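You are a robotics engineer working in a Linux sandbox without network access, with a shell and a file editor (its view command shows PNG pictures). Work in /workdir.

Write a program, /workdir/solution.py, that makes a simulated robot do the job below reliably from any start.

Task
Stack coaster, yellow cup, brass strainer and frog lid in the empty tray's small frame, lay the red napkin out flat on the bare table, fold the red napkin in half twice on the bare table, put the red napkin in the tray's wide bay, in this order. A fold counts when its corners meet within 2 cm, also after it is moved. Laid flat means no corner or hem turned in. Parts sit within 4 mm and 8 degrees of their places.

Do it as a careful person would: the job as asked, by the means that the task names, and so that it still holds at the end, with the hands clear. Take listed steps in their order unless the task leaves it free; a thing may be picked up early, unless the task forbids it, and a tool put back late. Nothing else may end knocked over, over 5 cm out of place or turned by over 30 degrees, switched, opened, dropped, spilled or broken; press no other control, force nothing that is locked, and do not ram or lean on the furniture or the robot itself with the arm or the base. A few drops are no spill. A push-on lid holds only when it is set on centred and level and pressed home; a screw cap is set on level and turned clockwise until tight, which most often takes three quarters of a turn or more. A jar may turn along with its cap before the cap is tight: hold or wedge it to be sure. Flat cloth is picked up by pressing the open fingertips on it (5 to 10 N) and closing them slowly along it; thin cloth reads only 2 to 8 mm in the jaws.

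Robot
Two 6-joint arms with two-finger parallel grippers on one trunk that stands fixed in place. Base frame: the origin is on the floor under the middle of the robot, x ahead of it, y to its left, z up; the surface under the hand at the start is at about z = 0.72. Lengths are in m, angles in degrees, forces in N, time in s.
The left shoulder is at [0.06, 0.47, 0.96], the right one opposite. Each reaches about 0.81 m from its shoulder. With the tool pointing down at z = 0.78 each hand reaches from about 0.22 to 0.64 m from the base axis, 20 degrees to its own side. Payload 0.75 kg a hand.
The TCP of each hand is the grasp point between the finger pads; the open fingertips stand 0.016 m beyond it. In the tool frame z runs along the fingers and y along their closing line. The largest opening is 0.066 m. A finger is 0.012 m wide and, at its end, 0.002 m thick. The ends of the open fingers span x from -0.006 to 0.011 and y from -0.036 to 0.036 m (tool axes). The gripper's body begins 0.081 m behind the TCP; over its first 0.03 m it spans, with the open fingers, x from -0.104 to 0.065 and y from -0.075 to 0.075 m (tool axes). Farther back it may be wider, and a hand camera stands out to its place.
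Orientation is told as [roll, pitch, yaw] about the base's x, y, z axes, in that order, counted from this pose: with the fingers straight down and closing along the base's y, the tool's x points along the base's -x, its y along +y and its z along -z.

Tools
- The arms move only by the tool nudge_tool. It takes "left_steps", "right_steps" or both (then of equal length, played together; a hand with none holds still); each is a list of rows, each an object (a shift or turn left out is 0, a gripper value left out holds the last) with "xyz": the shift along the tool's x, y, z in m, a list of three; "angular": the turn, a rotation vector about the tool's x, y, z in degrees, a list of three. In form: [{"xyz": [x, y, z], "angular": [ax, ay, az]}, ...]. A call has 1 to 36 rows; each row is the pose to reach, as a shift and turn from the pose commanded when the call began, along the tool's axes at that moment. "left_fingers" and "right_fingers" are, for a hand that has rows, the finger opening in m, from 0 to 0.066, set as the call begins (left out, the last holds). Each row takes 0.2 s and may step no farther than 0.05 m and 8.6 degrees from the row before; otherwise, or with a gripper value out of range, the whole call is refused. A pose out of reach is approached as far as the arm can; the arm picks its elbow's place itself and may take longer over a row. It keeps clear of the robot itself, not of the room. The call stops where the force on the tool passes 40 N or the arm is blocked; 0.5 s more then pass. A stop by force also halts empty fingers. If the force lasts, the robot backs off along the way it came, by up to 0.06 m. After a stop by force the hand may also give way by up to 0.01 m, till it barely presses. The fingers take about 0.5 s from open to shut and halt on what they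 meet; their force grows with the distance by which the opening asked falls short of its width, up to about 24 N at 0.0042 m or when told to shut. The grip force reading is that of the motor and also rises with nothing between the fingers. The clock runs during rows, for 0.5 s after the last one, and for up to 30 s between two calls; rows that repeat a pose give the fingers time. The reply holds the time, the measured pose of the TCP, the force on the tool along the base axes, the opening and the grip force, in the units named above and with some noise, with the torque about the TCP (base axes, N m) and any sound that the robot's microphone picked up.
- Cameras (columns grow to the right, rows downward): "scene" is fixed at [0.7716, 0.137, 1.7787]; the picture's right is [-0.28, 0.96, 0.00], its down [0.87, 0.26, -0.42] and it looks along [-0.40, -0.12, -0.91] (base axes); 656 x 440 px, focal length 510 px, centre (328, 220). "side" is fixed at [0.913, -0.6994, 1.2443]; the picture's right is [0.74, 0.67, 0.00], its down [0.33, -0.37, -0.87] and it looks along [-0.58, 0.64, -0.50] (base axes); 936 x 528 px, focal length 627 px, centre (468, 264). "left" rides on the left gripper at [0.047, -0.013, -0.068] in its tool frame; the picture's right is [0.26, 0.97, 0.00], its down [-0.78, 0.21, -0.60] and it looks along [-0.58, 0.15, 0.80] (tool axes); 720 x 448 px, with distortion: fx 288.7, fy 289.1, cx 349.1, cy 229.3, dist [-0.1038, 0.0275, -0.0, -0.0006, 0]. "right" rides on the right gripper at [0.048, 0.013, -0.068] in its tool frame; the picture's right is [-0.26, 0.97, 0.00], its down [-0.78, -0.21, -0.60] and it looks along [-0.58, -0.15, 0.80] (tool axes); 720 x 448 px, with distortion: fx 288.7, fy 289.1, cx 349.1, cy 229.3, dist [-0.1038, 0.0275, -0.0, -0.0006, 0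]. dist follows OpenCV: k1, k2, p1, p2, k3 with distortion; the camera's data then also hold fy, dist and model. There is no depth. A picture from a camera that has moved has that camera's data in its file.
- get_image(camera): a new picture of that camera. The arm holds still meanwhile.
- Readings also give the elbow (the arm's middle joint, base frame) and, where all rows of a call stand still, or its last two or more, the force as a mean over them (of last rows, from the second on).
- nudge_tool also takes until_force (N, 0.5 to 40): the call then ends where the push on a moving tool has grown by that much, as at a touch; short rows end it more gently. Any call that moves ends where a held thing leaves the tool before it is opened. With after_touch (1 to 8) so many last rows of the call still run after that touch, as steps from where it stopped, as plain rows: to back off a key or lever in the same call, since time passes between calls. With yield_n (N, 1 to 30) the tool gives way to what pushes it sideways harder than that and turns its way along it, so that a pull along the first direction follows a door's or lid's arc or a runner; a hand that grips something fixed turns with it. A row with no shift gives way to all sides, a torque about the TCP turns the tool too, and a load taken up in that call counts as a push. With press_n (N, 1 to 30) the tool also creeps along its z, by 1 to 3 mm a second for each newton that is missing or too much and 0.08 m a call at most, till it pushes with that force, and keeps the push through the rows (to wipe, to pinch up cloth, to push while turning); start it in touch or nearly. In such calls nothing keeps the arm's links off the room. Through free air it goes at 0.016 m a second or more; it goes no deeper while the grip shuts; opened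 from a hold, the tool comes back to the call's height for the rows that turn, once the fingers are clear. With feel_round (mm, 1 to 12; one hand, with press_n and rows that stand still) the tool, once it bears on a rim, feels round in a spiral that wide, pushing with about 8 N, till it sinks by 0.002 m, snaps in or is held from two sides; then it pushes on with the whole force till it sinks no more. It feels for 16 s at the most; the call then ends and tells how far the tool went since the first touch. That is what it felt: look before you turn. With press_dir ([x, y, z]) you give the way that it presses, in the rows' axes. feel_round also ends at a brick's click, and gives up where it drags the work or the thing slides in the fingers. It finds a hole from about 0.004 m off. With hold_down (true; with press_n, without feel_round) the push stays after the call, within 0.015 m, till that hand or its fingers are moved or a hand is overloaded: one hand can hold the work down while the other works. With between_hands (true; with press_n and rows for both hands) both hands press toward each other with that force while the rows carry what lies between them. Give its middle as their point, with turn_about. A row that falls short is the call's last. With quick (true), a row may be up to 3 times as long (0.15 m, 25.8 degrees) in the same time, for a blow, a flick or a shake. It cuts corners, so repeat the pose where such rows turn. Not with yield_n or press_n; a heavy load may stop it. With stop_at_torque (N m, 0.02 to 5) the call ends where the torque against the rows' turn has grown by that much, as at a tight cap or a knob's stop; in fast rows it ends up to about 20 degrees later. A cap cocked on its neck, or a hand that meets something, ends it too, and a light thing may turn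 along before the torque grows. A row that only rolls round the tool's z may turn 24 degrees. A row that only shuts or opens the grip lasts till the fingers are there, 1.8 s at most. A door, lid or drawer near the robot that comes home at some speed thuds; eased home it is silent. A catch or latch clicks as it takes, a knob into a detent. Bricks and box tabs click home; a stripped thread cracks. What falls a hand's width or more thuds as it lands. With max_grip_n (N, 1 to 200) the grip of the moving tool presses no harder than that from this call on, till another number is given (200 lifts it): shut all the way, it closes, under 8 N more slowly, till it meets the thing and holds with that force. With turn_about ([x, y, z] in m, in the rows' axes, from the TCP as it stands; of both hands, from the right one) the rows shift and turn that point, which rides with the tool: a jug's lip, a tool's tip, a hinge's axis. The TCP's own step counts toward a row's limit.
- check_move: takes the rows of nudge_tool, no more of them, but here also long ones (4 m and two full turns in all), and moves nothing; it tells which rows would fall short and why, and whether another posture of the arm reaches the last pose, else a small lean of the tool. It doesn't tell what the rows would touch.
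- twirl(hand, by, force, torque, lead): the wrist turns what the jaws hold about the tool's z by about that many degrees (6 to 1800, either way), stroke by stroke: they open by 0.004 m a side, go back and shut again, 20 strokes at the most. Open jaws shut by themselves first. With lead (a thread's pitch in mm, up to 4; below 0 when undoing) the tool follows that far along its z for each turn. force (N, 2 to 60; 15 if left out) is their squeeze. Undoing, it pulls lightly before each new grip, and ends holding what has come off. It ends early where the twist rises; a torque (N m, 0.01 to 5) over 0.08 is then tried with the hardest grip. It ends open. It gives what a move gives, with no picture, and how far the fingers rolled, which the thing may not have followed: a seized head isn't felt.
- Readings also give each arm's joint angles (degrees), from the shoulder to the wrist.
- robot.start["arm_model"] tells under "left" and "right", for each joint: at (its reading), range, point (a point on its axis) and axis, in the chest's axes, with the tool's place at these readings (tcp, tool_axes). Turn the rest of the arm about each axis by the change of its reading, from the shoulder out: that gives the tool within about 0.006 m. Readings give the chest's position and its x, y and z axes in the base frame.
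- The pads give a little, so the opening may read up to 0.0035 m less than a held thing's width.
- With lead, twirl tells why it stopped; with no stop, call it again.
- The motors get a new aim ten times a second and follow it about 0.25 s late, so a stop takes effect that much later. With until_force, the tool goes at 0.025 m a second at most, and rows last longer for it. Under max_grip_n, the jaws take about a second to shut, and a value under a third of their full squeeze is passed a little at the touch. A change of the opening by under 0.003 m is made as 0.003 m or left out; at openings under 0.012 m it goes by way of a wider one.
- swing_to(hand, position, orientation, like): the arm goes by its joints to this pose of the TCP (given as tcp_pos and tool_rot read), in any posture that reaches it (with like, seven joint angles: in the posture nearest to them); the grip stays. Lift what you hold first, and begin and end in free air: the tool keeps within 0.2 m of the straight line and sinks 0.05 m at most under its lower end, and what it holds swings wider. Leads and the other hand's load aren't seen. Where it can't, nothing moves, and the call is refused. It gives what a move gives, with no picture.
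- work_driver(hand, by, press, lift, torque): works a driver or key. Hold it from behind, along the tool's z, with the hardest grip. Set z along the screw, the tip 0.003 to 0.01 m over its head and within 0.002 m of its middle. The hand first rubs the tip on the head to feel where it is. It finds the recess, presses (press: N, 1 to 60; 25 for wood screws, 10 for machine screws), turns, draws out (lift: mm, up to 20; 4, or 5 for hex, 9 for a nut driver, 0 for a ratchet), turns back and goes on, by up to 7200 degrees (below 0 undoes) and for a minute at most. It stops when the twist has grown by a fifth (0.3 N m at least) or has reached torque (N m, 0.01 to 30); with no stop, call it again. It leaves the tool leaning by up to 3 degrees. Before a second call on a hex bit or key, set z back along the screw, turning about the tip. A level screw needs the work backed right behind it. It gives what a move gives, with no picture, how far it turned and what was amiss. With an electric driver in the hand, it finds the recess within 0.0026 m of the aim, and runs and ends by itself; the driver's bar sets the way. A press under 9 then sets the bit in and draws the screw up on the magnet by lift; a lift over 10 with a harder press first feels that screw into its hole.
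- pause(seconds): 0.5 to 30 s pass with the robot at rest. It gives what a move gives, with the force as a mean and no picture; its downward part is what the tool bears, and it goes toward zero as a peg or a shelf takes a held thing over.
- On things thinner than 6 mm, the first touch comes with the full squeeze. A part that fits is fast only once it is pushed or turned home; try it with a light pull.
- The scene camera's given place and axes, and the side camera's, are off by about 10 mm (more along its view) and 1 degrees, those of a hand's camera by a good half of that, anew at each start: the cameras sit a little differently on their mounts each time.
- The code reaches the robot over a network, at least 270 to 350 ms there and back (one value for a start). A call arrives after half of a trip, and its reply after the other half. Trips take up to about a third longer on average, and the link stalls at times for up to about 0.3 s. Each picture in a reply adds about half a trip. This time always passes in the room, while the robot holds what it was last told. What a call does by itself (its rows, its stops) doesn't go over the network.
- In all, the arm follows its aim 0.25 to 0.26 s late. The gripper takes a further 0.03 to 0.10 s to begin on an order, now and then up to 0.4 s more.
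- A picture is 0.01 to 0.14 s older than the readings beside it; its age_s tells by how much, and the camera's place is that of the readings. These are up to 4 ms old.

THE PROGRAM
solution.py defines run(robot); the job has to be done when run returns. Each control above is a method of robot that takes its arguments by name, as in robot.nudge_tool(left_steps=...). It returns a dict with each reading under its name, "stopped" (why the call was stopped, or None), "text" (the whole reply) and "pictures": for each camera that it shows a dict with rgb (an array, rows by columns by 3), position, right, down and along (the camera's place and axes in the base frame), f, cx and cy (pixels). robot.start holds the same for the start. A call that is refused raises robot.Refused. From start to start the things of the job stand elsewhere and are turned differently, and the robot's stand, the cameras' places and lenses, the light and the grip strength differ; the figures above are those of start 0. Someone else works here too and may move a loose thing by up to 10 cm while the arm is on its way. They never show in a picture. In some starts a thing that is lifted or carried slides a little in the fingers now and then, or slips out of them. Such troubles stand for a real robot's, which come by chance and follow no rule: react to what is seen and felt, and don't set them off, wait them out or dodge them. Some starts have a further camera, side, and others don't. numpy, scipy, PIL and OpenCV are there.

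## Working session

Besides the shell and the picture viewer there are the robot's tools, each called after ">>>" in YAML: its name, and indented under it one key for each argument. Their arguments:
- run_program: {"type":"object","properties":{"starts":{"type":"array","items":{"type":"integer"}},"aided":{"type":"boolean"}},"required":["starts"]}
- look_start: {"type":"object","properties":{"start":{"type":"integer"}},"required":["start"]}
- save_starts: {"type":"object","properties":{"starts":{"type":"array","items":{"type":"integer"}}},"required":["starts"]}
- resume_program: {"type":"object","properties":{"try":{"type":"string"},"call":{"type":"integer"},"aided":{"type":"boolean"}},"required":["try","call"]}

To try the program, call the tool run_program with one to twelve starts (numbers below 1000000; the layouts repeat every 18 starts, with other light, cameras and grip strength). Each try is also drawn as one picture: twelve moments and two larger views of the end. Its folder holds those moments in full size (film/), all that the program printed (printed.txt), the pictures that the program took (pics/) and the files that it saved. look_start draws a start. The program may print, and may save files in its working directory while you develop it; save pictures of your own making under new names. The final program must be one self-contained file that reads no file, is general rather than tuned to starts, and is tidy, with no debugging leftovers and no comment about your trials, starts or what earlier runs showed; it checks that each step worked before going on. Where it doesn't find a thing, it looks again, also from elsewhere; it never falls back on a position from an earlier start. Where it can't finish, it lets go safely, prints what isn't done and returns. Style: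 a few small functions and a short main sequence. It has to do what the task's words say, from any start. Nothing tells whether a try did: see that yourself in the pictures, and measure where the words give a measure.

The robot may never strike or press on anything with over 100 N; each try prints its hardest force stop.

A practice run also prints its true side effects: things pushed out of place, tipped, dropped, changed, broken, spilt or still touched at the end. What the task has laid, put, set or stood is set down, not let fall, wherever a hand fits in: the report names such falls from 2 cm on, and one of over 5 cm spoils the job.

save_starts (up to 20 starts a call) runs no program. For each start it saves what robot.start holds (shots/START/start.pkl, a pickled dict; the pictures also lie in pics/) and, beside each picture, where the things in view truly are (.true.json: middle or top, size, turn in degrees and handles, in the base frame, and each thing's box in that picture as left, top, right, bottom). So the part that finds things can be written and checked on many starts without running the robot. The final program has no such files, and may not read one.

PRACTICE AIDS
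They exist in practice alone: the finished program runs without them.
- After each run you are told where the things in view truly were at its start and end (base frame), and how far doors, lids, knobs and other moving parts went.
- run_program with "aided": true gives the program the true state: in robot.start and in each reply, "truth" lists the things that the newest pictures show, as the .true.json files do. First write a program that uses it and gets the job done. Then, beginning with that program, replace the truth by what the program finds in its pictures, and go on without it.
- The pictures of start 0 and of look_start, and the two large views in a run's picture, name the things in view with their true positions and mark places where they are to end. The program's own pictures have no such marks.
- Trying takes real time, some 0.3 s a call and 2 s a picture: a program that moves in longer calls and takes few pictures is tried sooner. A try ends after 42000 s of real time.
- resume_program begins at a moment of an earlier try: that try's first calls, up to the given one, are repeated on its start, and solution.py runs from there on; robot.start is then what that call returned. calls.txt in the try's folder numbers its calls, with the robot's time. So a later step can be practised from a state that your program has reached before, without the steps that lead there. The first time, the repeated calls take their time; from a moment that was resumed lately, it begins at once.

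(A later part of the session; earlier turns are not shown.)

```bash
cd /workdir && cat src/b2_robot.py && cat tmp/dry3.py && cat b.sh build.sh
```

```text
# ---------------------------------------------------------------- the robot

# How readily a hand yields, as Room.ease takes it.
FREE = (0.01, 15, 15, 15)    # empty, in the air
HELD = (0, 15, 20, 15)       # with cloth in its fingers
LEVEL = (0, 0, 15, 4)        # both fingertips at one height


class Arm:
    """Kinematics of one arm, with its lag and the errors that its readings do not show."""

    JOINTS = [0, 1, 3, 4, 5, 6]
    # Spread of the errors: joint zeros (radians), base shift, camera shift and turn.
    SPREAD = np.array([.012, .008, .008, .04, .04, .05] + [.006] * 3 + [.004] * 3 + [.008] * 3)
    # How far friction lets each joint trail its command.
    PLAY = np.radians([.15, .65, .42, .1, .12, .1])

    def __init__(self, side, start):
        model, chest = start["arm_model"][side], np.array(start["chest position"])
        self.side = side
        self.zero = np.radians(model["at"])[self.JOINTS]
        self.limits = np.radians(model["range"])[self.JOINTS]
        self.points = np.array(model["point"])[self.JOINTS] + chest
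        self.axes = unit(np.array(model["axis"])[self.JOINTS])
        tool = Rotation.from_matrix(np.array(model["tool_axes"]).T).as_matrix()
        self.tool = frame(tool, model["tcp"] + chest) @ frame(position=UP * TIP)
        self.shoulder = self.points[1]
        self.error, self.wood = np.zeros(len(self.SPREAD)), None
        self.floor = 0.0             # how high the fingertips seem to be when they touch the table
        self.note(start)
        self.play = np.zeros(6)
        self.take_stock()

    def note(self, reply):
        angles = Rotation.from_euler("xyz", reply[self.side + "_tool_rot"], degrees=True)
        tcp = frame(angles.as_matrix() @ np.diag([-1.0, 1, -1]), reply[self.side + "_tcp_pos"])
        self.read = tcp @ frame(position=UP * TIP)
        self.joints = self.solve(self.read, np.radians(reply[self.side + "_joint angles"])[self.JOINTS])[0]
        self.width = reply[self.side + "_grip_width"]

    def take_stock(self):
        """Counts what the hand has missed so far as done, so that the next move makes up for it."""
        self.sent = self.chain(self.joints + self.play)[0]

    def chain(self, joints):
        """The hand's pose, and a point and the axis of each joint."""
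        pose, points, axes = np.eye(4), [], []
        for point, axis, angle in zip(self.points, self.axes, joints - self.zero):
            points.append(apply(pose, point))
            axes.append(pose[:3, :3] @ axis)
            spin = turn(axis * angle)
            pose = pose @ frame(spin, point - spin @ point)
        return pose @ self.tool, np.array(points), np.array(axes)

    def solve(self, pose, joints):
        """Joint angles near the given ones for a pose, and how far they miss it."""
        for _ in range(25):
            now, points, axes = self.chain(joints)
            miss = np.concatenate(gap(now, pose))
            if norm(miss) < 2e-5:
                break
            slope = np.hstack([np.cross(axes, now[:3, 3] - points), axes]).T
            step = slope.T @ np.linalg.solve(slope @ slope.T + 1e-4 * np.eye(6), miss)
            joints = np.clip(joints + step / max(1, 2 * norm(step)), *self.limits.T)
        return joints, norm(miss)

    def posture(self, poses):
        """For a stack of hand poses: elbows, wrists, and the wrist's swing, bend and roll in degrees."""
        fingers = poses[:, :3, 2]
        wrist = poses[:, :3, 3] - 0.216 * fingers
        span = norm(wrist - self.shoulder)[:, None]
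        out = (wrist - self.shoulder) / span
        hinge = unit(np.cross(UP, out))
        along = (span ** 2 + 0.306 ** 2 - 0.3 ** 2) / (2 * span)
        elbow = self.shoulder + out * along + np.cross(out, hinge) * np.sqrt(np.maximum(0.306 ** 2 - along ** 2, 0))
        fore = unit(wrist - elbow)
        axis = unit(np.cross(fore, fingers))
        swing, roll, flat = (np.arctan2(dot(np.cross(a, b), about), dot(a, b)) for a, b, about in (
            (hinge, axis, fore), (axis, poses[:, :3, 1], fingers), (hinge, poses[:, :3, 1], fingers)))
        bend = np.arccos(np.clip(dot(fore, fingers), -1, 1))
        return elbow, wrist, np.degrees([swing, bend, flat + wrap(roll - flat, 2 * np.pi)]).T

    def halfway(self, a, b):
        """A pose between two, on the way round that the wrist can roll."""
        outward = np.array([heading(pose[:3, 3] - self.shoulder) for pose in (a, b)])
        first, last = outward + wrap([heading(pose[:3, 1]) - 90 for pose in (a, b)] - outward)
        half = np.r_[0, 0, 0, UP * np.radians(last - first) / 2]
        return between(nudged(a, half), nudged(b, -half), 0.5)

    def true_pose(self, joints, error):
        return shifted(self.chain(joints + error[:6])[0], error[6:9])

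    @property
    def pose(self):
        return self.true_pose(self.joints, self.error)

    @property
    def tip(self):
        return self.pose[:3, 3]

    def pressing(self, force):
        """The options that make a call press straight down."""
        return {"press_n": force, "press_dir": (-self.pose[2, :3]).tolist()}

    def outline(self):
        """Centres and radii of balls that cover the whole arm."""
        elbow, wrist, _ = self.posture(self.pose[None])
        links = np.vstack([np.linspace(wrist[0], elbow[0], 12), np.linspace(elbow[0], self.shoulder, 10)])
        hand = Room.BALLS[:, :3] + np.outer(Room.BALLS[:, 4], [0, self.width / 2, 0])
        tips = [(0, side * self.width / 2, -back) for side in (-1, 1) for back in (.005, .017, .042)]
        return (np.vstack([apply(self.pose, np.vstack([hand, tips])), links]),
                np.r_[Room.BALLS[:, 3], [.005, .007, .012] * 2, [.03] * 12, [.045] * 10])

    def lead(self, poses):
        """Commands that take the hand truly through the poses, each with the joints' share of play."""
        joints, anchor, play, last, out = self.joints, self.joints, self.play, self.sent, []
        for pose in poses:
            joints = self.solve(shifted(pose, -self.error[6:9]), joints + self.error[:6])[0] - self.error[:6]
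            moved = np.abs(joints - anchor) > 0.001
            play = np.where(moved, self.PLAY * np.sign(joints - anchor), play)
            anchor = np.where(moved, joints, anchor)
            command = self.chain(anchor + play)[0]
            shift, spin = gap(last, command)
            last = between(last, command, 1 / max(1, norm(shift) / 0.046, norm(spin) / 0.11))
            out.append((last, play))
        return out

    def row(self, command):
        """The step from the last command to this one, as nudge_tool takes it."""
        step = frame(position=UP * TIP) @ np.linalg.inv(self.sent) @ command @ frame(position=-UP * TIP)
        return {"xyz": step[:3, 3].tolist(),
                "angular": Rotation.from_matrix(step[:3, :3]).as_rotvec(degrees=True).tolist()}


class Rig:
    """Both arms and the cameras."""

    def __init__(self, robot):
        self.robot = robot
        self.left, self.right = Arm("left", robot.start), Arm("right", robot.start)
        self.arms = (self.left, self.right)
        self.room, self.stand = Room(), Stand()

    def look(self, arm=None):
        """A new picture from a hand's camera, or else from the scene camera."""
        mount = arm or self.stand
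        picture = self.robot.get_image(camera=mount.side)["pictures"][mount.side]
        return View(picture, mount, [other for other in self.arms if other is not arm])

    def strain(self, stations):
        """By how much both hands would pass their limits at these stations, all in all."""
        poses = {arm: np.array([station[arm] for station in stations]) for arm in self.arms}
        return norm(self.room.strain(poses, {arm: arm.width for arm in self.arms}, self.arms).max(0))

    def ease(self, stations, give, grip=None):
        """The stations, changed so as to keep clear and in reach, and the worst strain that is left."""
        eased, change, worst = [], None, 0.0
        widths = {arm: arm.width if grip is None or arm not in stations[0] else grip for arm in self.arms}
        for goals in stations:
            poses, change, strain = self.room.ease(now(self.arms) | goals, widths, {arm: give for arm in goals}, change)
            eased.append(poses)
            worst = max(worst, strain)
        return eased, worst

    def steer(self, *stations, give=HELD, **options):
        """A move on which the hands turn aside as far as they must, and pass by a station that stops them."""
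        way = fill([now(stations[0]), *stations], 0.04, 12)
        way, strain = self.ease(way, give, options.get("grip"))
        if strain > Room.MARGIN:
            raise Trouble("no clear way for the arms")
        for attempt in range(3):
            if self.move(*way, **options):
                return True
            reached = np.argmin([sum(norm(arm.tip - goal[:3, 3]) for arm, goal in goals.items()) for goals in way])
            way = way[reached + 2:] or way[-1:]
        return False

    def travel(self, goals, over=0.13, give=FREE, speed=0.17, **options):
        """Takes the hands up to a height over the table, across and down to their goals."""
        def raised(pose):
            return shifted(pose, UP * max(0, TABLE + over - pose[2, 3]))

        first, last = ({arm: raised(poses[arm]) for arm in goals} for poses in (now(goals), goals))
        halfway = {arm: arm.halfway(first[arm], last[arm]) for arm in goals}
        return self.steer(first, halfway, last, goals, give=give, speed=speed, **options)

    def move(self, *stations, speed=0.14, grip=None, free=True, **options):
        """Takes the hands through stations, each a pose for every moving arm. True unless stopped.

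        What a free move misses, the next one makes up for; not so where a touch may hold it back.
        """
        arms = list(stations[0])
        dense = fill([now(arms), *stations], 0.2 * speed, 5.0)
        plans = {arm: arm.lead([station[arm] for station in dense]) for arm in arms}
        for first in range(0, len(dense), 27):
            part = {arm: plan[first:first + 27] for arm, plan in plans.items()}
            if not self.send({arm: [arm.row(pose) for pose, _ in plan] for arm, plan in part.items()}, grip, options):
                return False
            for arm, plan in part.items():
                arm.sent, arm.play = plan[-1]
        for arm in arms:
            if free:
                arm.take_stock()
        return True

    def send(self, rows, grip, options):
        call = dict(options)
        for arm in rows:
            call[arm.side + "_steps"] = rows[arm]
            if grip is not None:
                call[arm.side + "_fingers"] = float(grip)
        try:
            reply = self.robot.nudge_tool(**call)
        except self.robot.Refused as refusal:
            raise Trouble(f"a move was refused ({refusal})")
        short = bool(reply["stopped"]) or "out of reach" in reply["text"]
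        for arm in self.arms:
            arm.note(reply)
            if reply["stopped"] or (arm in rows and (short or "press_n" in options)):
                arm.take_stock()
        return not short

    def lower(self, goals, hover=0.005, within=0.0012, point=(0, 0, 0)):
        """Stops over the goals to correct what a point of the hand misses, then goes down. False if held up."""
        def off(arm):
            return norm(apply(arm.pose - goals[arm], point)[:2]) > within

        if not self.move(lifted(goals, hover), speed=0.045):
            return False
        for _ in range(4):
            if arms := list(filter(off, goals)):
                self.move({arm: shifted(goals[arm], UP * (arm.tip[2] - goals[arm][2, 3] - .0005)) for arm in arms})
        return self.move(goals, speed=0.02, free=False) and all(arm.tip[2] < goals[arm][2, 3] + .004 for arm in goals)

    def stay(self, arms, rows=1, grip=None, **options):
        self.send({arm: [{"xyz": [0, 0, 0]}] * rows for arm in arms}, grip, options)
        for arm in arms:
            arm.take_stock()

    def press(self, arm, force, rows, grip=None, **options):
        self.stay([arm], rows, grip, **arm.pressing(force), **options)


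def now(arms):
    return {arm: arm.pose for arm in arms}


def lifted(poses, height):
    return {arm: shifted(pose, UP * height) for arm, pose in poses.items()}


def fill(stations, shift, spin):
    """The stations after the first, with more between them so that no step exceeds shift or spin."""
    dense = []
    for last, goals in zip(stations, stations[1:]):
        gaps = [gap(last[arm], goals[arm]) for arm in goals]
        count = max(1, int(np.ceil(max(max(norm(s) / shift, np.degrees(norm(r)) / spin) for s, r in gaps))))
        dense += [{arm: between(last[arm], goals[arm], (k + 1) / count) for arm in goals} for k in range(count)]
    return dense
import sys,os; sys.path.insert(0,'tmp')
import lib
from dry import *
class FO:
    def __init__(s,*a): pass
    def squared(s,p,w): return at_height(p,0)
def show(P):
    z=P[:3,2]; return f'hd{heading(P[:3,1])-90:.0f} t{np.degrees(np.arccos(min(1,-z[2]))):.0f}>{heading(z):.0f}'
CUR={}; OUT=[]
def dbg(n,*a):
    if n in('pinched','slide','far','carry'): OUT.append((a[0] if n=='carry' else n)[:3]+' '+CUR['r'].stat()+(str([show(x.pose) for x in CUR['r'].arms]) if os.environ.get('S') else ' '+show(a[1].pose) if n=='pinched' or n=='slide' and not OUT[-1].startswith('sli') else ''))
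class FV:
    clear=np.ones((9,9)); project=lambda s,p:[1,1]
Dry.look=lambda s,a=None:FV()
lib.ear_length=lambda v:.03; lib.Outline=FO; lib.DBG=dbg
def rect(x0,x1,y0,y1): return np.array([[x0,y1,TABLE],[x0,y0,TABLE],[x1,y0,TABLE],[x1,y1,TABLE]])
lib.P.update(eval(os.environ.get('P','{}')))
for n in map(int,sys.argv[1:] or range(18)):
    r=CUR['r']=Dry(n); OUT.clear()
    for p in PARTS: p.put(seat(p)); mark(r.room,p)
    try:
        park(r); r.reset(); e=min(draw_ends(r),key=lambda t:t[0])[1]; c=rect(e[0],e[0]+.138,e[1]-.138,e[1]+.138); OUT.append(str(e[:2]))
        class O: corners=lambda:c
        lib.overview=lambda *a:O
        end=take_end(r,1,.025,.028,0); turn_over(r,end); OUT.append('off '+r.stat()); y=r.right.tip[1]-.008; park(r); OUT.append('\n    y%.3f'%y); r.reset()
        y=min(y,TRAY.place[1]-.285)
        class O:
            corners=lambda:rect(e[0],e[0]+.138,y-.138,y); fills=lambda *a:True
        lib.overview=lambda *a:O; stow(r); OUT.append('off '+r.stat())
    except Trouble as e: OUT.append(str(e)+r.stat())
    print(n,' | '.join(o if os.environ.get('S') else __import__('re').sub(r' \d+/-?\d+/\d+','',o) for o in OUT))
#!/bin/sh
cd /workdir; rm -rf tmp/lock; mkdir tmp/lock; ./build.sh dev/st.py dev/pt.py dev/log3.py dev/var.py dev/x44.py "$@"
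#!/bin/sh
# usage: build.sh [dev main]; without argument: the final program
cd /workdir
if [ -n "$1" ]; then cat src/*.py dev/hooks.py "$@" > solution.py; else cat src/*.py > solution.py; fi
python3 -m py_compile solution.py && wc -l solution.py
cat src/*.py | grep -oE "^(def|class) \w+|^[A-Za-z_]+ =" | sort | uniq -d | sed "s/^/DUPLICATE /"
```

```bash
cd /workdir && cat src/f_cloth.py src/g_lay.py
```

```text
# ---------------------------------------------------------------- seeing and gripping the napkin

SIDE = 0.268                 # length of a hem as it lies
HOLD = 0.121                 # half the distance between two hands that hold a hem by its corners
SWEEP = 0.057                # finger opening with which a corner is swept up
CREEP = 0.0035               # how far pressed fingertips slide away from the shoulder

Corner = namedtuple("Corner", "tip inward angle")


class Outline:
    """The napkin's outline in a square area of a picture, taken to lie at a height over the table."""

    def __init__(self, view, middle, half, height=0.003):
        cell = max(0.0007, half / 280)
        points = grid(middle[:2] - half, middle[:2] + half, cell, height)
        tints, seen = view.from_above(points)
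        red = ndimage.binary_opening(seen & (tints[..., 0] - tints[..., 1] > (.2 if isinstance(view.mount, Arm) else .4)))
        hidden = cv2.morphologyEx(red.astype(np.uint8), cv2.MORPH_CLOSE, np.ones((61, 61))) * ~seen
        rims = cv2.findContours(red | hidden, cv2.RETR_EXTERNAL, cv2.CHAIN_APPROX_NONE)[0]
        rim = max(rims, key=cv2.contourArea, default=np.zeros((1, 1, 2), np.int32))
        column, row = rim[:, 0].T
        run = np.r_[0, np.cumsum(norm(np.diff(points[row, column], axis=0)))]
        even = np.searchsorted(run, np.arange(0, run[-1] + 1e-6, 0.001)).clip(0, len(run) - 1)
        self.rim = points[row, column][even]
        self.real = ndimage.binary_erosion(seen, iterations=4)[row, column][even]
        self.area = cv2.contourArea(rim) * cell ** 2
        self.middle = points[cv2.fillPoly(np.zeros(red.shape, np.uint8), [rim], 1) > 0].mean(0)

    def tips(self, span=22, widest=125):
        """Its corners anticlockwise, as judged over span mm of the rim."""
        back, ahead = (unit(np.roll(self.rim, step, 0) - self.rim) for step in (span, -span))
        sharp = np.where(np.cross(ahead, back)[:, 2] > 0, dot(back, ahead), -1) + 1e-9 * np.arange(len(back))
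        peaks = (sharp == ndimage.maximum_filter1d(sharp, 2 * span, mode="wrap")) & (sharp > np.cos(np.radians(widest)))
        found = []
        for index in np.flatnonzero(peaks & ndimage.minimum_filter1d(self.real, span, mode="wrap")):
            near, inward = np.take(self.rim, index + np.arange(-6, 7), 0, mode="wrap"), back[index] + ahead[index]
            found.append(Corner(near[np.argmin(near @ inward)], heading(inward), np.degrees(np.arccos(sharp[index]))))
        return found

    def tip_near(self, point, within, **options):
        """The corner that is nearest to a point, or None."""
        near = [corner for corner in self.tips(**options) if norm((corner.tip - point)[:2]) < within]
        return min(near, key=lambda corner: norm((corner.tip - point)[:2]), default=None)

    def farthest(self, corner, way):
        """The point of the rim near a corner that lies farthest along a way; None if that is out of sight."""
        near = norm((self.rim - corner)[:, :2]) < .045
        index = np.argmax(self.rim @ way + near)
        return self.rim[index] if near[index] and self.real[index] else None

    def squared(self, corner, ways):
        """Where the two outermost edges near a corner would meet, given the ways out across them; None if hidden."""
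        tip = self.farthest(corner, ways.sum(0))
        if tip is None:
            return None
        beyond = (self.rim[self.real & (norm(self.rim - tip) < .03)] - tip) @ ways.T
        return at_height(tip + beyond.max(0) @ ways, 0)

    def fills(self, length, width, slack):
        """Whether it is about a rectangle of this size."""
        size = sorted(cv2.minAreaRect(self.rim[:, :2].astype(np.float32))[1])
        return np.allclose(size, [width, length], atol=slack) and self.area > (.92 - 6 * slack) * size[0] * size[1]

    def corners(self):
        """Its outermost points near left, near right, far right and far left."""
        yaw = wrap(cv2.minAreaRect(self.rim[:, :2].astype(np.float32))[2], 90)
        return np.array([self.rim[np.argmax(self.rim @ toward(yaw + 135 + 90 * k))] for k in range(4)])


def overview(rig, height=0.003):
    """The napkin's outline in the scene picture."""
    return Outline(look_over(rig), np.array([rig.room.edge + .2, TRAY.place[1] - .3]), 0.5, height)


def pinch_pose(tip, inward, bite, yaw, lean):
    """The fingertips on the table either side of a corner, reaching in from its tip as far as the bite."""
    pose = hand_pose([0, 0, 0], yaw, lean)
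    end = apply(pose, np.outer(np.linspace(-.006, .011, 18), [1, 0, 0]))
    low = end[:, 2].min()
    return shifted(pose, at_height(tip + toward(inward) * (bite - max(end[end[:, 2] < low + .003] @ toward(inward))), -low))


def stance(rig, arm, tip, inward):
    """What the hand's easiest pinch of a corner costs, and its pose."""
    bite, best = (P.get('bl', .025), P.get('cl', 35)) if arm is rig.left else (P.get('br', .017), 10)
    options = np.array(list(product(range(-30, 31, 5), range(-20, 51, 5))))
    poses = np.array([pinch_pose(tip, inward, bite, inward + turn_, lean) for turn_, lean in options])
    over = rig.room.arm_strain(arm, poses, SWEEP)[1].max(1)
    brink = poses[:, 0, 3] - np.abs(poses[:, 0, 1]) * SWEEP / 2 < rig.room.edge
    costs = np.abs(options - [0, best]) @ [2, 1] + 3000 * np.maximum(over + .003, 0) + NO_WAY * (brink | (over > .005))
    return costs.min(), poses[costs.argmin()]


def cheapest(rig, arm, options, width):
    """Of these poses, each with a cost, the best one that the arm can take."""
    over = rig.room.arm_strain(arm, np.array([pose for _, pose in options]), width)[1].max(1)
    return options[np.argmin([cost for cost, _ in options] + 1e4 * np.maximum(over + .008, 0))][1]


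def has_cloth(*arms):
    return all(.0006 < arm.width < .012 for arm in arms)


def close_up(rig, arm, tip, inward):
    """Looks at a corner with the hand, and returns where its tip truly is; None if it is not there."""
    yaw = heading(stance(rig, arm, tip, inward)[1][:3, 1]) - 90
    rig.travel({arm: aimed(at_height(tip, 0), yaw, -5, .08)}, over=.1, grip=SWEEP)
    return Outline(rig.look(arm), tip, .07).tip_near(tip, .03, widest=140)


def sweep(rig, arm, goal):
    """Sets the open fingertips on the table and shuts them on the cloth between them."""
    aim = {arm: shifted(goal, toward(heading(arm.shoulder - goal[:3, 3])) * CREEP)}
    rig.steer(lifted(aim, .03), give=(0.003, 10, 10, 5), grip=SWEEP, max_grip_n=200)
    rig.lower(aim, hover=.014, within=.002)
    rig.press(arm, 6, 3)
    arm.floor = np.clip(arm.tip[2] - goal[2, 3] + .001, -.005, .002)
    DBG('pressed', arm, goal)
    for force in (6, 4, 3):
        if arm.width > .012:
            rig.press(arm, force, 2, grip=0)
    return has_cloth(arm)


def pinch_corner(rig, arm, corner):
    """Takes a corner of a single layer by its tip."""
    found = close_up(rig, arm, corner.tip, corner.inward)
    cost, goal = stance(rig, arm, (found or corner).tip, corner.inward)
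    return found and cost < NO_WAY and sweep(rig, arm, goal)


def edge_pose(point, yaw, lean):
    """A hand with the lowest part of its fingertips on a point."""
    return hand_pose(point, yaw, lean) @ frame(position=[-.0025 - .0085 * np.clip(lean / 8, -1, 1), 0, 0])


def touch(rig, arm, point, width, force):
    """Presses the fingertips on the cloth."""
    goal = {arm: cheapest(rig, arm, [(lean, edge_pose(at_height(point, .004), heading(point - arm.shoulder), lean))
                                     for lean in range(0, 46, 5)], width)}
    rig.travel(lifted(goal, .03), over=.09, grip=width)
    rig.move(goal, speed=0.04, free=False)
    rig.press(arm, force, 3)


def tow(rig, point, by, width=.04):
    """Draws the fingertips along the table, and the cloth with them unless it is held."""
    arm = min(rig.arms, key=lambda arm: norm(point + by / 2 - arm.shoulder) + (arm.tip[2] < TABLE + .015))
    touch(rig, arm, point, width, 3)
    rig.steer({arm: shifted(arm.pose, by + unit(by) * .01)}, give=LEVEL, speed=0.05, **arm.pressing(3))
    rig.steer(lifted(now([arm]), .05), give=FREE)


def let_go(rig, arms, width=0.045):
    """Opens and lifts those of the hands that are not wide open."""
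    if arms := [arm for arm in arms if arm.width < .063]:
        rig.stay(arms, grip=width)
        rig.steer(lifted(now(arms), .05), give=FREE, speed=0.08)




# ---------------------------------------------------------------- laying the napkin out

def lane(room, x, half):
    """The lowest and highest y along which a thing of this half width can be drawn over bare table toward x."""
    free = [y for y in np.arange(DISH.place[1], TRAY.place[1], .005)
            if room.bare([at_height([x + ahead, y], 0) for ahead in np.arange(0, SIDE, .02)], 0.005)]
    if len(free) * .005 < SIDE:
        raise Trouble("there is no room on the table for the napkin")
    half = min(half, (free[-1] - free[0]) / 2)
    return free[0] + half, free[-1] - half


def lay_site(room):
    """Where the middle of the flat napkin's near hem is to lie."""
    x = max(room.edge + .035, .29)
    return at_height([x, np.clip(0, *lane(room, x, SIDE / 2 + .05))], 0)


def take_wad(rig, arm, wad, yaw):
    """Pinches a wad of the heaped napkin lightly, at about this heading."""
    goal = cheapest(rig, arm, [(abs(turn_) + lean, hand_pose(wad, yaw + turn_, lean))
                               for turn_ in range(-70, 71, 10) for lean in range(0, 41, 5)], .06)
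    rig.travel({arm: shifted(goal, UP * .07)}, grip=.06, max_grip_n=12)
    if rig.room.top_near(wad, 0) > TABLE and not still_there(DISH, rig.look(arm)):
        return False
    rig.lower({arm: goal}, hover=.035, within=.002)
    rig.press(arm, 6, 3)
    rig.press(arm, 6, 1, grip=0)
    return arm.width > .001


def draw_out(rig, heap, site):
    """Draws the heap low out of the dish and round a bend, hand after hand, so that two corners trail flat."""
    yaw = DISH.yaw + 90
    wad = at_height(heap + toward(yaw - 10) * .043, .075)
    bend = at_height([site[0] + .075, min(TRAY.place[1] - .225, DISH.place[1] + .39)], .065)
    way = [(wad, yaw), *zip(np.linspace(wad + toward(yaw) * P.get('knee', .13), bend - [0, .04, 0], 6), np.linspace(yaw, 88, 6)),
           (bend + [.025, -.01, 0], 70), (bend + [.095, 0, -.015], 50)]
    for arm, about in ((rig.right, 0), (rig.left, -180)):
        part = list(takewhile(lambda station: norm((station[0] - arm.shoulder)[:2]) < .7, way))
        if len(part) < 2 or not take_wad(rig, arm, at_height(part[0][0], .008), part[0][1] + about):
            return
        twist, way = heading(arm.pose[:3, 1]) - 90 - part[0][1], way[len(part) - 1:]
        part.append((at_height(part[-1][0], .015), part[-1][1]))
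        rig.steer(*[{arm: hand_pose(tip, yaw + twist, 10)} for tip, yaw in part], speed=0.1, free=False)
        let_go(rig, [arm])
        park(rig)


def lies_flat(room, outline):
    """Whether the napkin lies square to the robot on the bare table, stretched out and with four sharp corners."""
    corners = outline.corners()
    sides, diagonals = (norm(corners - np.roll(corners, step, 0)) for step in (1, 2))
    return (sides.min() > .235 and diagonals.min() > .338 and outline.area > .062
            and room.bare(.92 * corners + .08 * outline.middle, 0)
            and abs(heading(corners[2:].sum(0) - corners[:2].sum(0))) < 12
            and all(outline.tip_near(corner, .012, span=16, widest=145) for corner in corners))


def handy(rig, arm, tip, inward, margin=.012, cost=110):
    """Whether a hand can pinch a corner there."""
    return rig.room.bare([tip], margin) and stance(rig, arm, tip, inward)[0] < cost


def fetch(rig, arm, tip, inward):
    """Draws a corner over the bare table into the reach of the hand that is to pinch it."""
    point, shifts = tip + toward(inward) * .035, [toward(way) * by for way in range(0, 360, 20) for by in np.arange(.04, .21, .02)]
    for shift in sorted(shifts, key=lambda shift: norm(tip + shift - arm.shoulder) + 2 * norm(shift)):
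        if handy(rig, arm, tip + shift, inward, .02, 100):
            bare = [place for place in np.linspace(point, point + toward(inward) * .1, 6) if rig.room.bare([place], .025)]
            return bare and tow(rig, bare[0], shift)


def best_pair(rig, outline, tried, slant):
    """A corner for each hand: best both ends of a straight hem, and not at places that have been tried.

    The hem that trailed out of the dish is the one without twists. slant tells how it was last left.
    """
    def cost(pair):
        chord = pair[1].tip - pair[0].tip
        first, last = (np.argmin(norm(outline.rim - corner.tip)) for corner in pair)
        rim = np.roll(outline.rim, -first, 0)[:(last - first) % len(outline.rim) + 1]
        bulge, askew = np.abs(np.cross(rim - rim[0], unit(chord))).max(), wrap(heading(chord) + 90)
        return (bulge + max(.17 - norm(chord), 0) / 2 + np.interp(askew, [-180, -105, 0, 105, 180], [.3, 0, 0, .005, .3])
                + sum(max(angle - 98, 0) / 600 - .02 * handy(rig, arm, tip, inward) for arm, (tip, inward, angle) in zip(rig.arms, pair))
                + abs(askew - slant) / 700
                + sum(.03 for tips in tried if norm(tips - [corner.tip for corner in pair]).max() < .045))

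    pairs = [pair for pair in permutations(outline.tips(widest=140), 2) if norm(pair[0].tip - pair[1].tip) > .1]
    if not pairs:
        raise Trouble("cannot see two corners of the napkin")
    return min(pairs, key=cost)


def straighten(rig, corner):
    """Pulls the hem straight between the right hand and its other corner, and returns that as it then lies."""
    chord, arm = rig.right.tip - corner.tip, rig.right
    if norm(chord) > .23:
        return corner
    way, yaw = heading(chord) + np.clip(wrap(-40 - heading(chord)), -25, 25), heading(arm.pose[:3, 1]) - 90
    rig.steer(lifted(now([arm]), .04), *[
        {arm: hand_pose(at_height(corner.tip + toward(way) * away, height), yaw + share * wrap(way + 135 - yaw), 10)}
        for away, height, share in ((.205, .1, .6), (.235, .08, 1), (.24, .04, 1))], speed=0.1, free=False)
    corner = Outline(rig.look(), corner.tip, .18).tip_near(corner.tip + toward(way - 90) * .04, .1, widest=125)
    DBG('pulled', corner, way)
    return corner


def spread(rig, site, half):
    """Lifts the napkin by the two held corners, twice half apart, and lays it down from its far hem to the site."""
    def hem(ahead, height, lean=10):
        return {arm: hand_pose(site + [ahead, half * side, height + arm.floor], -45 * side, lean)
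                for arm, side in zip(rig.arms, (1, -1))}

    far = min(.345, .675 - site[0])
    rig.steer(lifted(now(rig.arms), .04), speed=0.08)
    rig.steer(hem(.08, .15), hem(.2, .31, 35), hem(far, .30, 55), give=(0.003, 15, 20, 15), free=False)
    rig.steer(hem(far - .005, .245, 55), hem(.205, .21, 35), hem(.125, .16, 20), hem(.055, .08), hem(.012, .025),
              give=(0.002, 15, 20, 15), speed=0.1, free=False)
    rig.steer(hem(.002, .006), speed=0.06, free=False)


def lay_by(rig, pair, site):
    """Lays the napkin out by two corners. False if it did not come to that."""
    DBG('hem', dict(zip(rig.arms, pair)))
    for arm, (tip, inward, _), least in zip(rig.arms, pair, (rig.room.edge + .02, 0)):
        if not handy(rig, arm, np.maximum(tip, [least, -1, 0]), inward):
            fetch(rig, arm, tip, inward)
            return False
    other = pinch_corner(rig, rig.right, pair[1]) and straighten(rig, pair[0])
    if not (other and has_cloth(rig.right) and pinch_corner(rig, rig.left, other)):
        return False
    sharp = max(other.angle, pair[1].angle) < 110
    spread(rig, site, HOLD if sharp else np.clip(norm(rig.left.tip - rig.right.tip) / 2, .085, HOLD))
    rig.steer({rig.left: shifted(tilted(rig.left.pose, 135, P.get('back', 25)), -UP * .003)}, speed=0.06, free=False)
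    DBG('release', rig.left)
    return True


def lay_out(rig):
    """Lays the napkin out flat on the bare table."""
    tried, slant = [], 0
    for attempt in range(P.get('lay', 14)):
        outline, site = overview(rig), lay_site(rig.room)
        if lies_flat(rig.room, outline):
            return
        with suppress(Trouble):
            if norm((outline.middle - DISH.place)[:2]) < .12:
                slant = 60
                draw_out(rig, overview(rig, .02).middle, site)
            else:
                pair = best_pair(rig, outline, tried, slant)
                tried.append(np.array([corner.tip for corner in pair]))
                slant *= not lay_by(rig, pair, site)
        let_go(rig, rig.arms)
    raise Trouble("the napkin does not lie flat")
```

```bash
cd /workdir && cat src/h_fold.py src/h_turn.py src/i_main.py; cat dev/x44.py dev/var.py
```

```text
# ---------------------------------------------------------------- the first fold
# The hands pinch both ends of the napkin's middle line and lift it by them. Then they draw it toward the robot
# and down, so that the two hanging halves come to lie on each other.
P = {}

RIDGE = (0.001, 20, 6, 3)    # how readily hands yield that hold this line
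HEMS = ([0, 3], [1, 2])      # near and far corner of the left and the right hem
# Stations of the draw: distance from its end, height, and tilt of the hands.
DRAW = [(.215, .15, 10), (.21, .128, 10), (.16, .105, 12), (.11, .083, 17), (.055, .055, 25), (0, .02, 35)]


def radial(arm, point, line):
    """The heading along a line that points away from the arm's shoulder."""
    outward = heading(point - arm.shoulder)
    return outward + wrap(line - outward, 180)


def hem_axes(corners, hem):
    """The directions along a hem, and out of the cloth there."""
    near, far = corners[hem]
    along = unit(far - near)
    return along, np.cross(along, UP) * np.sign(np.cross(along, UP) @ (near - corners.mean(0)))


def hem_ends(outlines, corners, hem):
    """Both ends of a hem, each in the outline for its corner; None where hidden."""
    along, out = hem_axes(corners, hem)
    return [outlines[k].farthest(corners[k], way * along + .3 * out) for k, way in zip(hem, (-1, 1))]


def corner_outlines(rig, corners):
    """The napkin's outline at each corner, as the hand on that side sees it from above."""
    outlines, line = {}, heading(corners[0] - corners[1])
    for pair in zip(*HEMS):
        rig.travel({arm: aimed(at_height(corners[k], 0), radial(arm, corners.mean(0), line), 0, .09)
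                    for arm, k in zip(rig.arms, pair)}, over=.07, grip=.06)
        for arm, k in zip(rig.arms, pair):
            outlines[k] = Outline(rig.look(arm), .6 * corners[k] + .4 * corners.mean(0), .14)
    return outlines


def hem_middle(whole, outlines, corners, hem):
    """The point that is to be pinched on a hem; None if the hem is not where it was."""
    (along, out), ends = hem_axes(corners, hem), hem_ends(outlines, corners, hem)
    if any(end is None for end in ends):
        return None
    middle = (np.mean(ends, 0) - along * .002 + ends[1] - along * .136) / 2
    rim = np.vstack([whole.rim] + [outlines[k].rim[outlines[k].real] for k in hem]) - middle
    rim = rim[(np.abs(rim @ along) < .03) & (np.abs(rim @ out) < .035)]
    if len(rim) < 30:
        return None
    return at_height(middle + out * (np.median(rim @ out) - .012), .002)


def line_grips(rig, points, width):
    """Both hands' poses on two points: in reach, clear of each other and leaning inward a little."""
    leans, line = np.arange(-50, 51, 5), heading(points[0] - points[1])
    picks = np.indices((len(leans), len(leans))).reshape(2, -1)
    poses = {arm: np.array([edge_pose(point, radial(arm, np.mean(points, 0), line), lean) for lean in leans])[pick]
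             for arm, point, pick in zip(rig.arms, points, picks)}
    strain = rig.room.strain(poses, dict.fromkeys(poses, width + .008), rig.arms).max(1)
    best = np.argmin(((leans[picks] - 15) ** 2).sum(0) / 1e6 + strain)
    DBG('grips', leans[picks[:, best]], strain[best], points)
    return {arm: poses[arm][best] for arm in poses} if strain[best] < Room.MARGIN else None


def bear_down(rig, shifts, grip=None, force=8):
    """Presses the hands on the table while their fingertips swing along it, about the point where the arm gives."""
    swings = {arm: np.r_[shift[:2], 0, np.cross(shift, UP) / .28] for arm, shift in shifts.items()}
    down = -unit(sum(arm.pose[2, :3] for arm in shifts))
    rig.send({arm: [arm.row(nudged(arm.sent, swing * share)) for share in (.5, 1, 1)] for arm, swing in swings.items()},
             grip, {"press_n": force, "press_dir": down.tolist()})


def land(rig, arm, goal):
    """Presses the open fingertips on the cloth, again and again until they are centred on the goal."""
    aim, inward = goal, unit((arm.shoulder - goal[:3, 3]) * [1, 1, 0])
    for attempt in range(3):
        for height in (.05, .03)[not attempt:]:
            rig.move(lifted({arm: aim}, height))
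        rig.move({arm: aim}, speed=0.04, free=False)
        bear_down(rig, {arm: inward * .0056})
        miss = (arm.tip - goal[:3, 3]) * [1, 1, 0]
        DBG('land', arm, goal)
        if abs(miss @ goal[:3, 1]) < .002 and norm(miss) < .0045:
            break
        aim = shifted(aim, -.55 * miss)


def pinch_line(rig, goals, width):
    """Shuts both hands on the cloth at once, so that one ridge rises between them."""
    rig.travel(lifted(goals, .04), over=.06, give=RIDGE, grip=width, max_grip_n=200)
    DBG('before', goals, width)
    for arm in sorted(goals, key=lambda arm: goals[arm][0, 3]):
        land(rig, arm, goals[arm])
    DBG('stage', goals, width)
    for grip in (.75 * width, .5 * width):
        bear_down(rig, {arm: (goals[arm][:3, 3] - arm.tip) * .8 for arm in goals}, grip)
        DBG('stage', goals, width)
    rig.stay(rig.arms, grip=0)


def pinch_middle(rig):
    """Pinches the napkin's middle line, anew if it slips, and pulls it taut.

    Returns the poses of the hands as if they held it so on the table, or None.
    """
    for width in (.033, .036, .039, .042):
        outline = overview(rig)
        corners = outline.corners()
        outlines = corner_outlines(rig, corners)
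        points = [hem_middle(outline, outlines, corners, hem) for hem in HEMS]
        if any(point is None for point in points) or not (goals := line_grips(rig, points, width)):
            continue
        pinch_line(rig, goals, width)
        if has_cloth(*rig.arms):
            line = points[0] - points[1]
            pull = unit(line) * np.clip(P.get('taut', .266) - norm(line), .01, .03) / 2
            held = {arm: shifted(arm.pose, pull * side) for arm, side in zip(rig.arms, (1, -1))}
            rig.steer(lifted(now(rig.arms), .015), lifted(held, .03), give=RIDGE, speed=0.06)
            DBG('trial')
            if has_cloth(*rig.arms):
                return held
            rig.steer(lifted(goals, .002), give=RIDGE, speed=0.05, free=False)
        bear_down(rig, {arm: 0 * UP for arm in rig.arms}, width)
        let_go(rig, rig.arms, width)
    return None


def carried(held, place, yaw, tilt):
    """The hands that hold a line, moved so that it lies at a place across a heading, and tilted toward that."""
    left, right = (pose[:3, 3] for pose in held.values())
    motion = level(place, yaw) @ np.linalg.inv(level(at_height((left + right) / 2, 0), heading(left - right) - 90))
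    return {arm: tilted(motion @ pose, yaw, tilt) for arm, pose in held.items()}


def draw_stations(held, end):
    return [carried(held, end + [ahead, 0, height], 0, tilt) for ahead, height, tilt in DRAW]


def draw_ends(rig):
    """Points where the draw can end, each with a cost: best with a gap to the dish, and in reach of the left hand."""
    x = max(rig.room.edge + .016, .305)
    low, high = lane(rig.room, x, SIDE / 2 + .012)
    ends = [at_height([x + ahead, aside], 0)
            for aside in np.linspace(max(low, -.1), max(min(high, .12), low), 13) for ahead in (0, .012, .025)]
    return [(abs(end[1] - max(.045, low + .07)) + abs(end[0] - .33) + 4 * max(norm((end - rig.left.shoulder)[:2]) - .55, 0), end)
            for end in ends]


def easiest_end(rig, held):
    """The end of the draw for which the hands have to turn aside least."""
    def cost(option):
        stations = fill(draw_stations(held, option[1]), 0.04, 12)
        eased, strain = rig.ease(stations, RIDGE)
        twist = max(norm(gap(planned[arm], poses[arm])[1][::2]) for planned, poses in zip(stations, eased) for arm in held)
        return option[0] + 15 * strain + .2 * twist

    return min(draw_ends(rig), key=cost)[1]


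def draw_down(rig, held):
    """Lifts the pinched line, draws the napkin down toward the robot and lets go."""
    line = rig.left.tip - rig.right.tip
    (ahead, height, tilt), yaw, end = DRAW[0], wrap(heading(line) - 90), easiest_end(rig, held)
    first, last = at_height(rig.right.tip + line / 2, height), end + [ahead, 0, height]
    rig.steer(lifted(held, height - .005), give=RIDGE, speed=0.08)
    rig.steer(*[carried(held, first + (last - first) * share ** 2, yaw * (1 - share), tilt * share)
                for share in (.25, .5, .75, 1)], give=RIDGE, speed=0.1)
    DBG('hang')
    rig.steer(*draw_stations(held, end)[1:], give=RIDGE, speed=0.06)
    DBG('down', end)
    rig.stay(rig.arms, grip=.025)
    rig.steer({arm: shifted(arm.pose, [-.012, 0, .03]) for arm in rig.arms}, speed=0.05)
    rig.steer(lifted(now(rig.arms), .05), give=FREE)


def fold_once(rig):
    """Folds the flat napkin in half. True if it then lies as a neat strip."""
    held = pinch_middle(rig)
    if not held:
        return False
    draw_down(rig, held)
    return overview(rig).fills(.283, .143, .018)


# ---------------------------------------------------------------- the second fold, and stowing
# One hand lifts an end of the folded napkin a little by its crease. The other one passes a finger under the raised
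# hem and along it to the open corner. So it takes all layers there by their faces, flat and in line.

# Stations of that finger: shares of its depth and of the hem, height and share of its roll; and height of the crease.
SLIDE = [(-.9, 1, .03, 1, .05), (-.3, 1, .014, 1, .05), (.95, 1, .004, 1, .05), (1, .45, .003, .5, .048), (1, 0, .003, 0, .025)]


class End:
    """The right (side 1) or left end of the folded napkin. Its axes run into the cloth, to the crease and up."""

    def __init__(self, corner, yaw, side, opposite=None):
        self.corner, self.yaw, self.side, self.opposite = at_height(corner, 0), yaw, side, opposite
        self.axes = np.array([toward(yaw), toward(yaw + 90 * side), UP])

    def at(self, *offset):
        return self.corner + np.array(offset) @ self.axes

    def sight(self, view):
        """Puts the open corner where a picture shows it. False if it does not."""
        corner = Outline(view, self.corner, .08, .006).squared(self.corner, -self.axes[:2])
        DBG('sight', self, corner)
        self.corner = self.corner if corner is None else corner
        return corner is not None

    def crease_hand(self, tip, share):
        """The hand that holds the crease, after a share of the turn."""
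        return tilted(hand_pose(tip, self.yaw + 190 + 135 * share), self.yaw - 125, 32)

    def corner_hand(self, tip, tilt, lean, roll=0):
        """The hand that holds the open corner, tilted into the cloth, leaning and rolled away from the crease."""
        return tilted(hand_pose(tip, self.yaw - (90 + roll) * self.side, lean), self.yaw, tilt)


def standing(pose, width, point):
    """The tilted hand, opened to a width, with the middle of its lower fingertip just over a point."""
    edge = apply(pose, [[x, -np.sign(pose[2, 1]) * (width / 2 + .002), 0] for x in (-.006, .011)])
    return shifted(pose, point - np.r_[edge.mean(0)[:2], edge[:, 2].min()])


def pinch_crease(rig, arm, end, guess, along):
    """Pins the layers near the crease's end with one fingertip, and rolls the crease up against it with the other."""
    width, tilt = P.get('w', .036), P.get('tilt', 6) if end.side < 0 else 6
    rig.travel({arm: aimed(guess, end.yaw + 180, 20, .09)}, grip=width, max_grip_n=200)
    crease = Outline(rig.look(arm), guess, .07, .006).squared(guess, end.axes[:2] * [[-1], [1]])
    if crease is None:
        return False
    DBG('crease', end, crease)
    goal = cheapest(rig, arm, [(abs(lean - 20), standing(tilted(hand_pose(crease, end.yaw + 180, lean), end.yaw - 90 * end.side, tilt),
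                                                         width, crease + [along, .012, .002] @ end.axes))
                               for lean in range(5, 51, 5)], width)
    rig.steer({arm: shifted(goal, UP * .03)})
    rig.lower({arm: goal}, hover=.012, within=.003)
    for grip, shift in ((width, .005), (.026, .005), (.016, .007), (0, 0)):
        bear_down(rig, {arm: -end.axes[1] * shift * P.get('sh', 0) * (end.side < 0)}, grip, P.get('fm', 5))
        DBG('closing', arm)
    DBG('pinched', end, arm)
    return has_cloth(arm)


def ear_length(view):
    """How far the cloth reaches up the lower finger of the open hand."""
    backs, across = np.meshgrid(np.arange(0, .05, .001), -np.sign(view.hand[2, 1]) * np.arange(.018, .04, .001))
    tints = view.from_above(apply(view.hand, np.dstack([0 * backs - .012, across, -backs])))[0]
    return .007 + .65 * backs[tints[..., 0] - tints[..., 1] > .2].max(initial=0)


def take_corner(rig, arm, lifter, end, bite):
    """Raises the pinched crease, slides a finger in under it and on to the open corner, and shuts the hand there."""
    def raised(height):
        return {lifter: shifted(pinch, [0, -height ** 2 / .22, height] @ end.axes)}

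    def slide(tilt, lean, back, roll):
        run = (lifter.tip - end.corner) @ end.axes[1] - bite
        return [{arm: standing(end.corner_hand(end.corner, tilt, lean - back * rolled, roll * rolled), OPEN,
                               end.at(into * bite, bite - .005 + run * share, height))} | raised(crease)
                for into, share, height, rolled, crease in SLIDE]

    pinch = tilted(lifter.pose, end.yaw - 90 * end.side, max(30 - np.degrees(abs(lifter.pose[2, 1])), 0))
    rig.steer(raised(.03), raised(.05), speed=0.05)
    if not (end.sight(rig.look(arm)) and has_cloth(lifter)):
        rig.steer(raised(.015), speed=0.05)
        return False
    way = min((slide(*angles) for angles in product((57, 53, 49, 45), (10, -5), (0, 12, 24), (0, 15, 30))),
              key=lambda way: max(rig.strain(way), .002))
    for part in (way[:2], way[2:3], way[3:]):
        rig.steer(*part, give=(.001, 5, 10, 10), speed=0.05)
        DBG('slide', end, arm)
    finger = arm.pose[:3, 1] * -np.sign(arm.pose[2, 1]) * arm.width / 2
    end.bite, end.span = end.axes @ (arm.tip + finger - end.corner), (pinch[:3, 3] - arm.tip) @ end.axes[1]
    end.ear = ear_length(rig.look(arm))
    rig.steer({arm: shifted(arm.pose, .6 * finger)}, give=FREE, grip=0, speed=0.03)
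    return has_cloth(arm, lifter)


def slip_off(rig, arm):
    """Opens the hand a little and draws it back along its fingers."""
    rig.stay([arm], grip=.024)
    rig.steer({arm: arm.pose @ frame(position=-UP * .05)}, give=FREE, speed=0.06)


def take_end(rig, side, along, bite, thickness):
    """Takes an end of the folded napkin in both hands, anew while layers are missing. Returns the end, or None."""
    lifter, taker = rig.arms[::side]
    for least in (thickness, 0, 0):
        corners = overview(rig).corners()
        crease, corner, opposite = corners[[1, 2, 3] if side > 0 else [0, 3, 2]]
        end = End(corner, heading(side * np.array([1, -1, -1, 1]) @ corners), side, opposite)
        DBG('end', end)
        rig.travel({taker: end.corner_hand(end.at(-.03, -.01, .085), 30, 0)}, grip=OPEN, max_grip_n=200)
        taken = pinch_crease(rig, lifter, end, crease, along) and take_corner(rig, taker, lifter, end, bite)
        DBG('taken', end, taken)
        if taken and taker.width > least:
            return end
        for arm in (taker, lifter):
            slip_off(rig, arm)
    return None


def turn_over(rig, end):
    """Draws the strip along by its held end, turns that over like a page and lays it on the other end.

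    How high the end is lifted sets the length of the upper half. If that is short, it drags the lower corner along.
    """
    def hands(angle, radius):
        ray, share = [-np.cos(np.radians(angle)), 0, np.sin(np.radians(angle))] @ far.axes, angle / 180
        tip = far.at(-SIDE / 2, end.bite[1] - P.get('out', .009) * share, .004) + ray * radius
        return {rig.left: far.crease_hand(tip + far.axes[1] * (end.span - .002 - .002 * share) + ray * (end.ear - .008) * share, share),
                rig.right: far.corner_hand(tip, 60 - 50 * share, 10)}

    def swing(*stations):
        rig.steer(*[hands(*station) for station in stations], give=(.002, 15, 20, 15), speed=0.06)
        view, lower, before = rig.look(rig.right), End(far.corner, -90, -1), far.corner
        view.clear[:, :int(view.project(rig.right.tip)[0]) + 10] = 0
        lower.sight(view)
        far.corner = lower.corner
        DBG('far', far)
        return far.corner[1] - before[1]

    x, y, _ = end.opposite
    clear = DISH.place[1] + .085 * np.abs(toward(DISH.yaw)).sum()
    far, lift, reach = End([x, min(max(clear + SIDE / 2 + .01, (x - .42) / 2), y)], 90, 1), SIDE / 2 - end.ear - P.get('lift', .012), SIDE / 2 - end.ear - P.get('reach', .009)
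    first = hands(25, .09)
    ahead = far.axes[0] * max(rig.right.tip[1] - first[rig.right][1, 3] - .02, 0)
    rig.steer({arm: shifted(first[arm], ahead) for arm in rig.arms}, give=(.002, 15, 20, 15), speed=0.06, free=False)
    swing((25, .09), (60, .08))
    for attempt in range(3):
        swing((90, lift), (120, lift - .005))
        dragged = swing((145, reach), (165, reach))
        if dragged < .005:
            break
        swing((130, lift - .015))
        lift += dragged / 2
    rig.steer(hands(P.get('last', 174), reach), give=(.002, 15, 20, 15), speed=0.04, free=False)
    DBG('far', far)
    smooth_off(rig, rig.arms, far.axes[0])


def smooth_off(rig, arms, way):
    """Lets go of corners that stand up between the fingers, and wipes them down along a way."""
    rig.stay(arms, grip=P.get('op', .026))
    DBG('off', arms[-1])
    rig.steer({arm: shifted(arm.pose, way * P.get('wipe', .045) + UP * .004) for arm in arms}, give=(.002, 15, 20, 15), speed=0.04)
    DBG('off', arms[-1])
    rig.steer(lifted(now(arms), .07), give=FREE)


def fold_again(rig):
    """Folds the strip in half."""
    end = take_end(rig, 1, P.get('along2', .025), P.get('bite2', .029), 0)
    if not end:
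        return False
    turn_over(rig, end)
    return overview(rig).fills(.145, .14, .018)


def fold_napkin(rig):
    """Lays the napkin out and folds it twice; begins anew if a fold does not come out."""
    for attempt in range(P.get('tries', 3)):
        lay_out(rig)
        if fold_once(rig) and fold_again(rig):
            return
        let_go(rig, rig.arms)
    raise Trouble("the corners do not meet")


# Stations of the hand that lays the folded napkin down: x, y and height from its middle, lean and tilt.
STAND = [(-.005, -.07, .19, 30, 0), (-.005, -.074, .15, 30, 5), (.012, -.055, .122, 20, 15), (.02, -.012, .095, 13, 28),
         (.024, .018, .058, 12, 38), (.032, .028, .03, 12, 40), (.044, .032, .02, 12, 40)]


def make_room(rig):
    """Draws the folded napkin away from the stack, if a hand would not fit between them."""
    corners = overview(rig).corners()
    by = corners[[0, 3], 1].mean() - TRAY.place[1] + .3
    if by > .015:
        tow(rig, corners[1:3].mean(0) + [0, .035, 0], toward(-90) * by)


def stow(rig):
    """Lifts the folded napkin by its open corner, stands it on its fold in the tray's wide bay and lays it down."""
    def hand(place, x, y, height, lean, tilt):
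        return {rig.left: place @ tilted(hand_pose([x, y, height], 0, lean), -90, tilt)}

    make_room(rig)
    end = take_end(rig, -1, P.get('along3', .04), P.get('bite3', .035), P.get('thick', .00225))
    if not end:
        raise Trouble("cannot pick up the folded napkin")
    slip_off(rig, rig.right)
    park(rig, [rig.right])
    here, bay = level(end.at(.07, .07, 0), end.yaw + 90), TRAY.pose @ frame(position=[0, .044, .006])
    rig.steer(*[hand(here, *station) for station in ((.04, .03, .07, 15, 32), (.01, .02, .13, 25, 15), (-.02, .03, .19, 30, 0))], speed=0.08)
    DBG('carry', 'up')
    rig.travel(hand(bay, 0, -.02, .28, 30, 0), over=.29, give=HELD, speed=0.12)
    for way in (STAND[:2], STAND[2:4], STAND[4:]):
        rig.steer(*[hand(bay, *station) for station in way], give=(.002, 15, 20, 15), speed=0.07)
        DBG('carry', 'lay')
    slip_off(rig, rig.left)
    DBG('off', rig.left)
    if not overview(rig).fills(.145, .14, .03):
        raise Trouble("the napkin has come unfolded")


def DBG(*a):
    pass


# ---------------------------------------------------------------- the job

def withdraw(rig):
    """Sets down whatever the hands still hold, and takes them clear."""
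    for arm in rig.arms:
        if .0006 < arm.width < .059:
            floor = rig.room.top_near(arm.tip, .03) + .003
            rig.move({arm: shifted(arm.pose, UP * min(0, floor - arm.tip[2]))}, speed=0.04, free=False, until_force=10)
            rig.stay([arm], grip=OPEN)
            rig.move(lifted(now([arm]), .06), speed=0.06)
    park(rig)


def run(robot):
    rig = Rig(robot)
    steps = {"find the things": survey,
             **{f"stack the {part.name}": partial(stack, part=part) for part in PARTS},
             "lay out and fold the napkin": fold_napkin,
             "put the napkin in the tray": stow}
    try:
        for name in list(steps):
            steps[name](rig)
            del steps[name]
    except Trouble as trouble:
        print(f"Not done: {'; '.join(steps)}. Reason: {trouble}.")
        with suppress(Trouble):
            withdraw(rig)
def run(robot):
    P.update(popq() if robot.start['t']>1 else variant(robot)); log('RES P',P)
    R,rig,tag,X=begin(robot,P.get('force')); HAS.update(rig=rig,o1=X.get('o1'))
    try:
        if tag is None:
            survey(rig)
            for p in PARTS: stack(rig,p)
            park(rig); rig.look(); log('RES final',[trel(p)[:2] for p in PARTS]); sv('stacked'); tag='stacked'
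        if tag in('stacked','laid'): lay_out(rig); fold_once(rig); tag='t1'
        if tag=='t1':
            if not overview(rig).fills(.283,.143,.035): raise Trouble('F1')
            fold_again(rig)
            if not overview(rig).fills(.145,.14,.04): raise Trouble('F2')
        try: stow(rig)
        finally: look_over(rig); h_stow(0,rig)
    except Trouble as e: log('RES Trouble',e); tc()
    except Exception: log('RES Error',traceback.format_exc()[-600:])
    dump(R)
VAR=[dict(),dict(sh=.5,tilt=5,taut=.258)]
def variant(robot):
    for k in range(999):
        try: os.mkdir(f'/workdir/tmp/lock/{k}'); break
        except FileExistsError: pass
    return dict(lay=6,pics=0)|VAR[k%len(VAR)]
```

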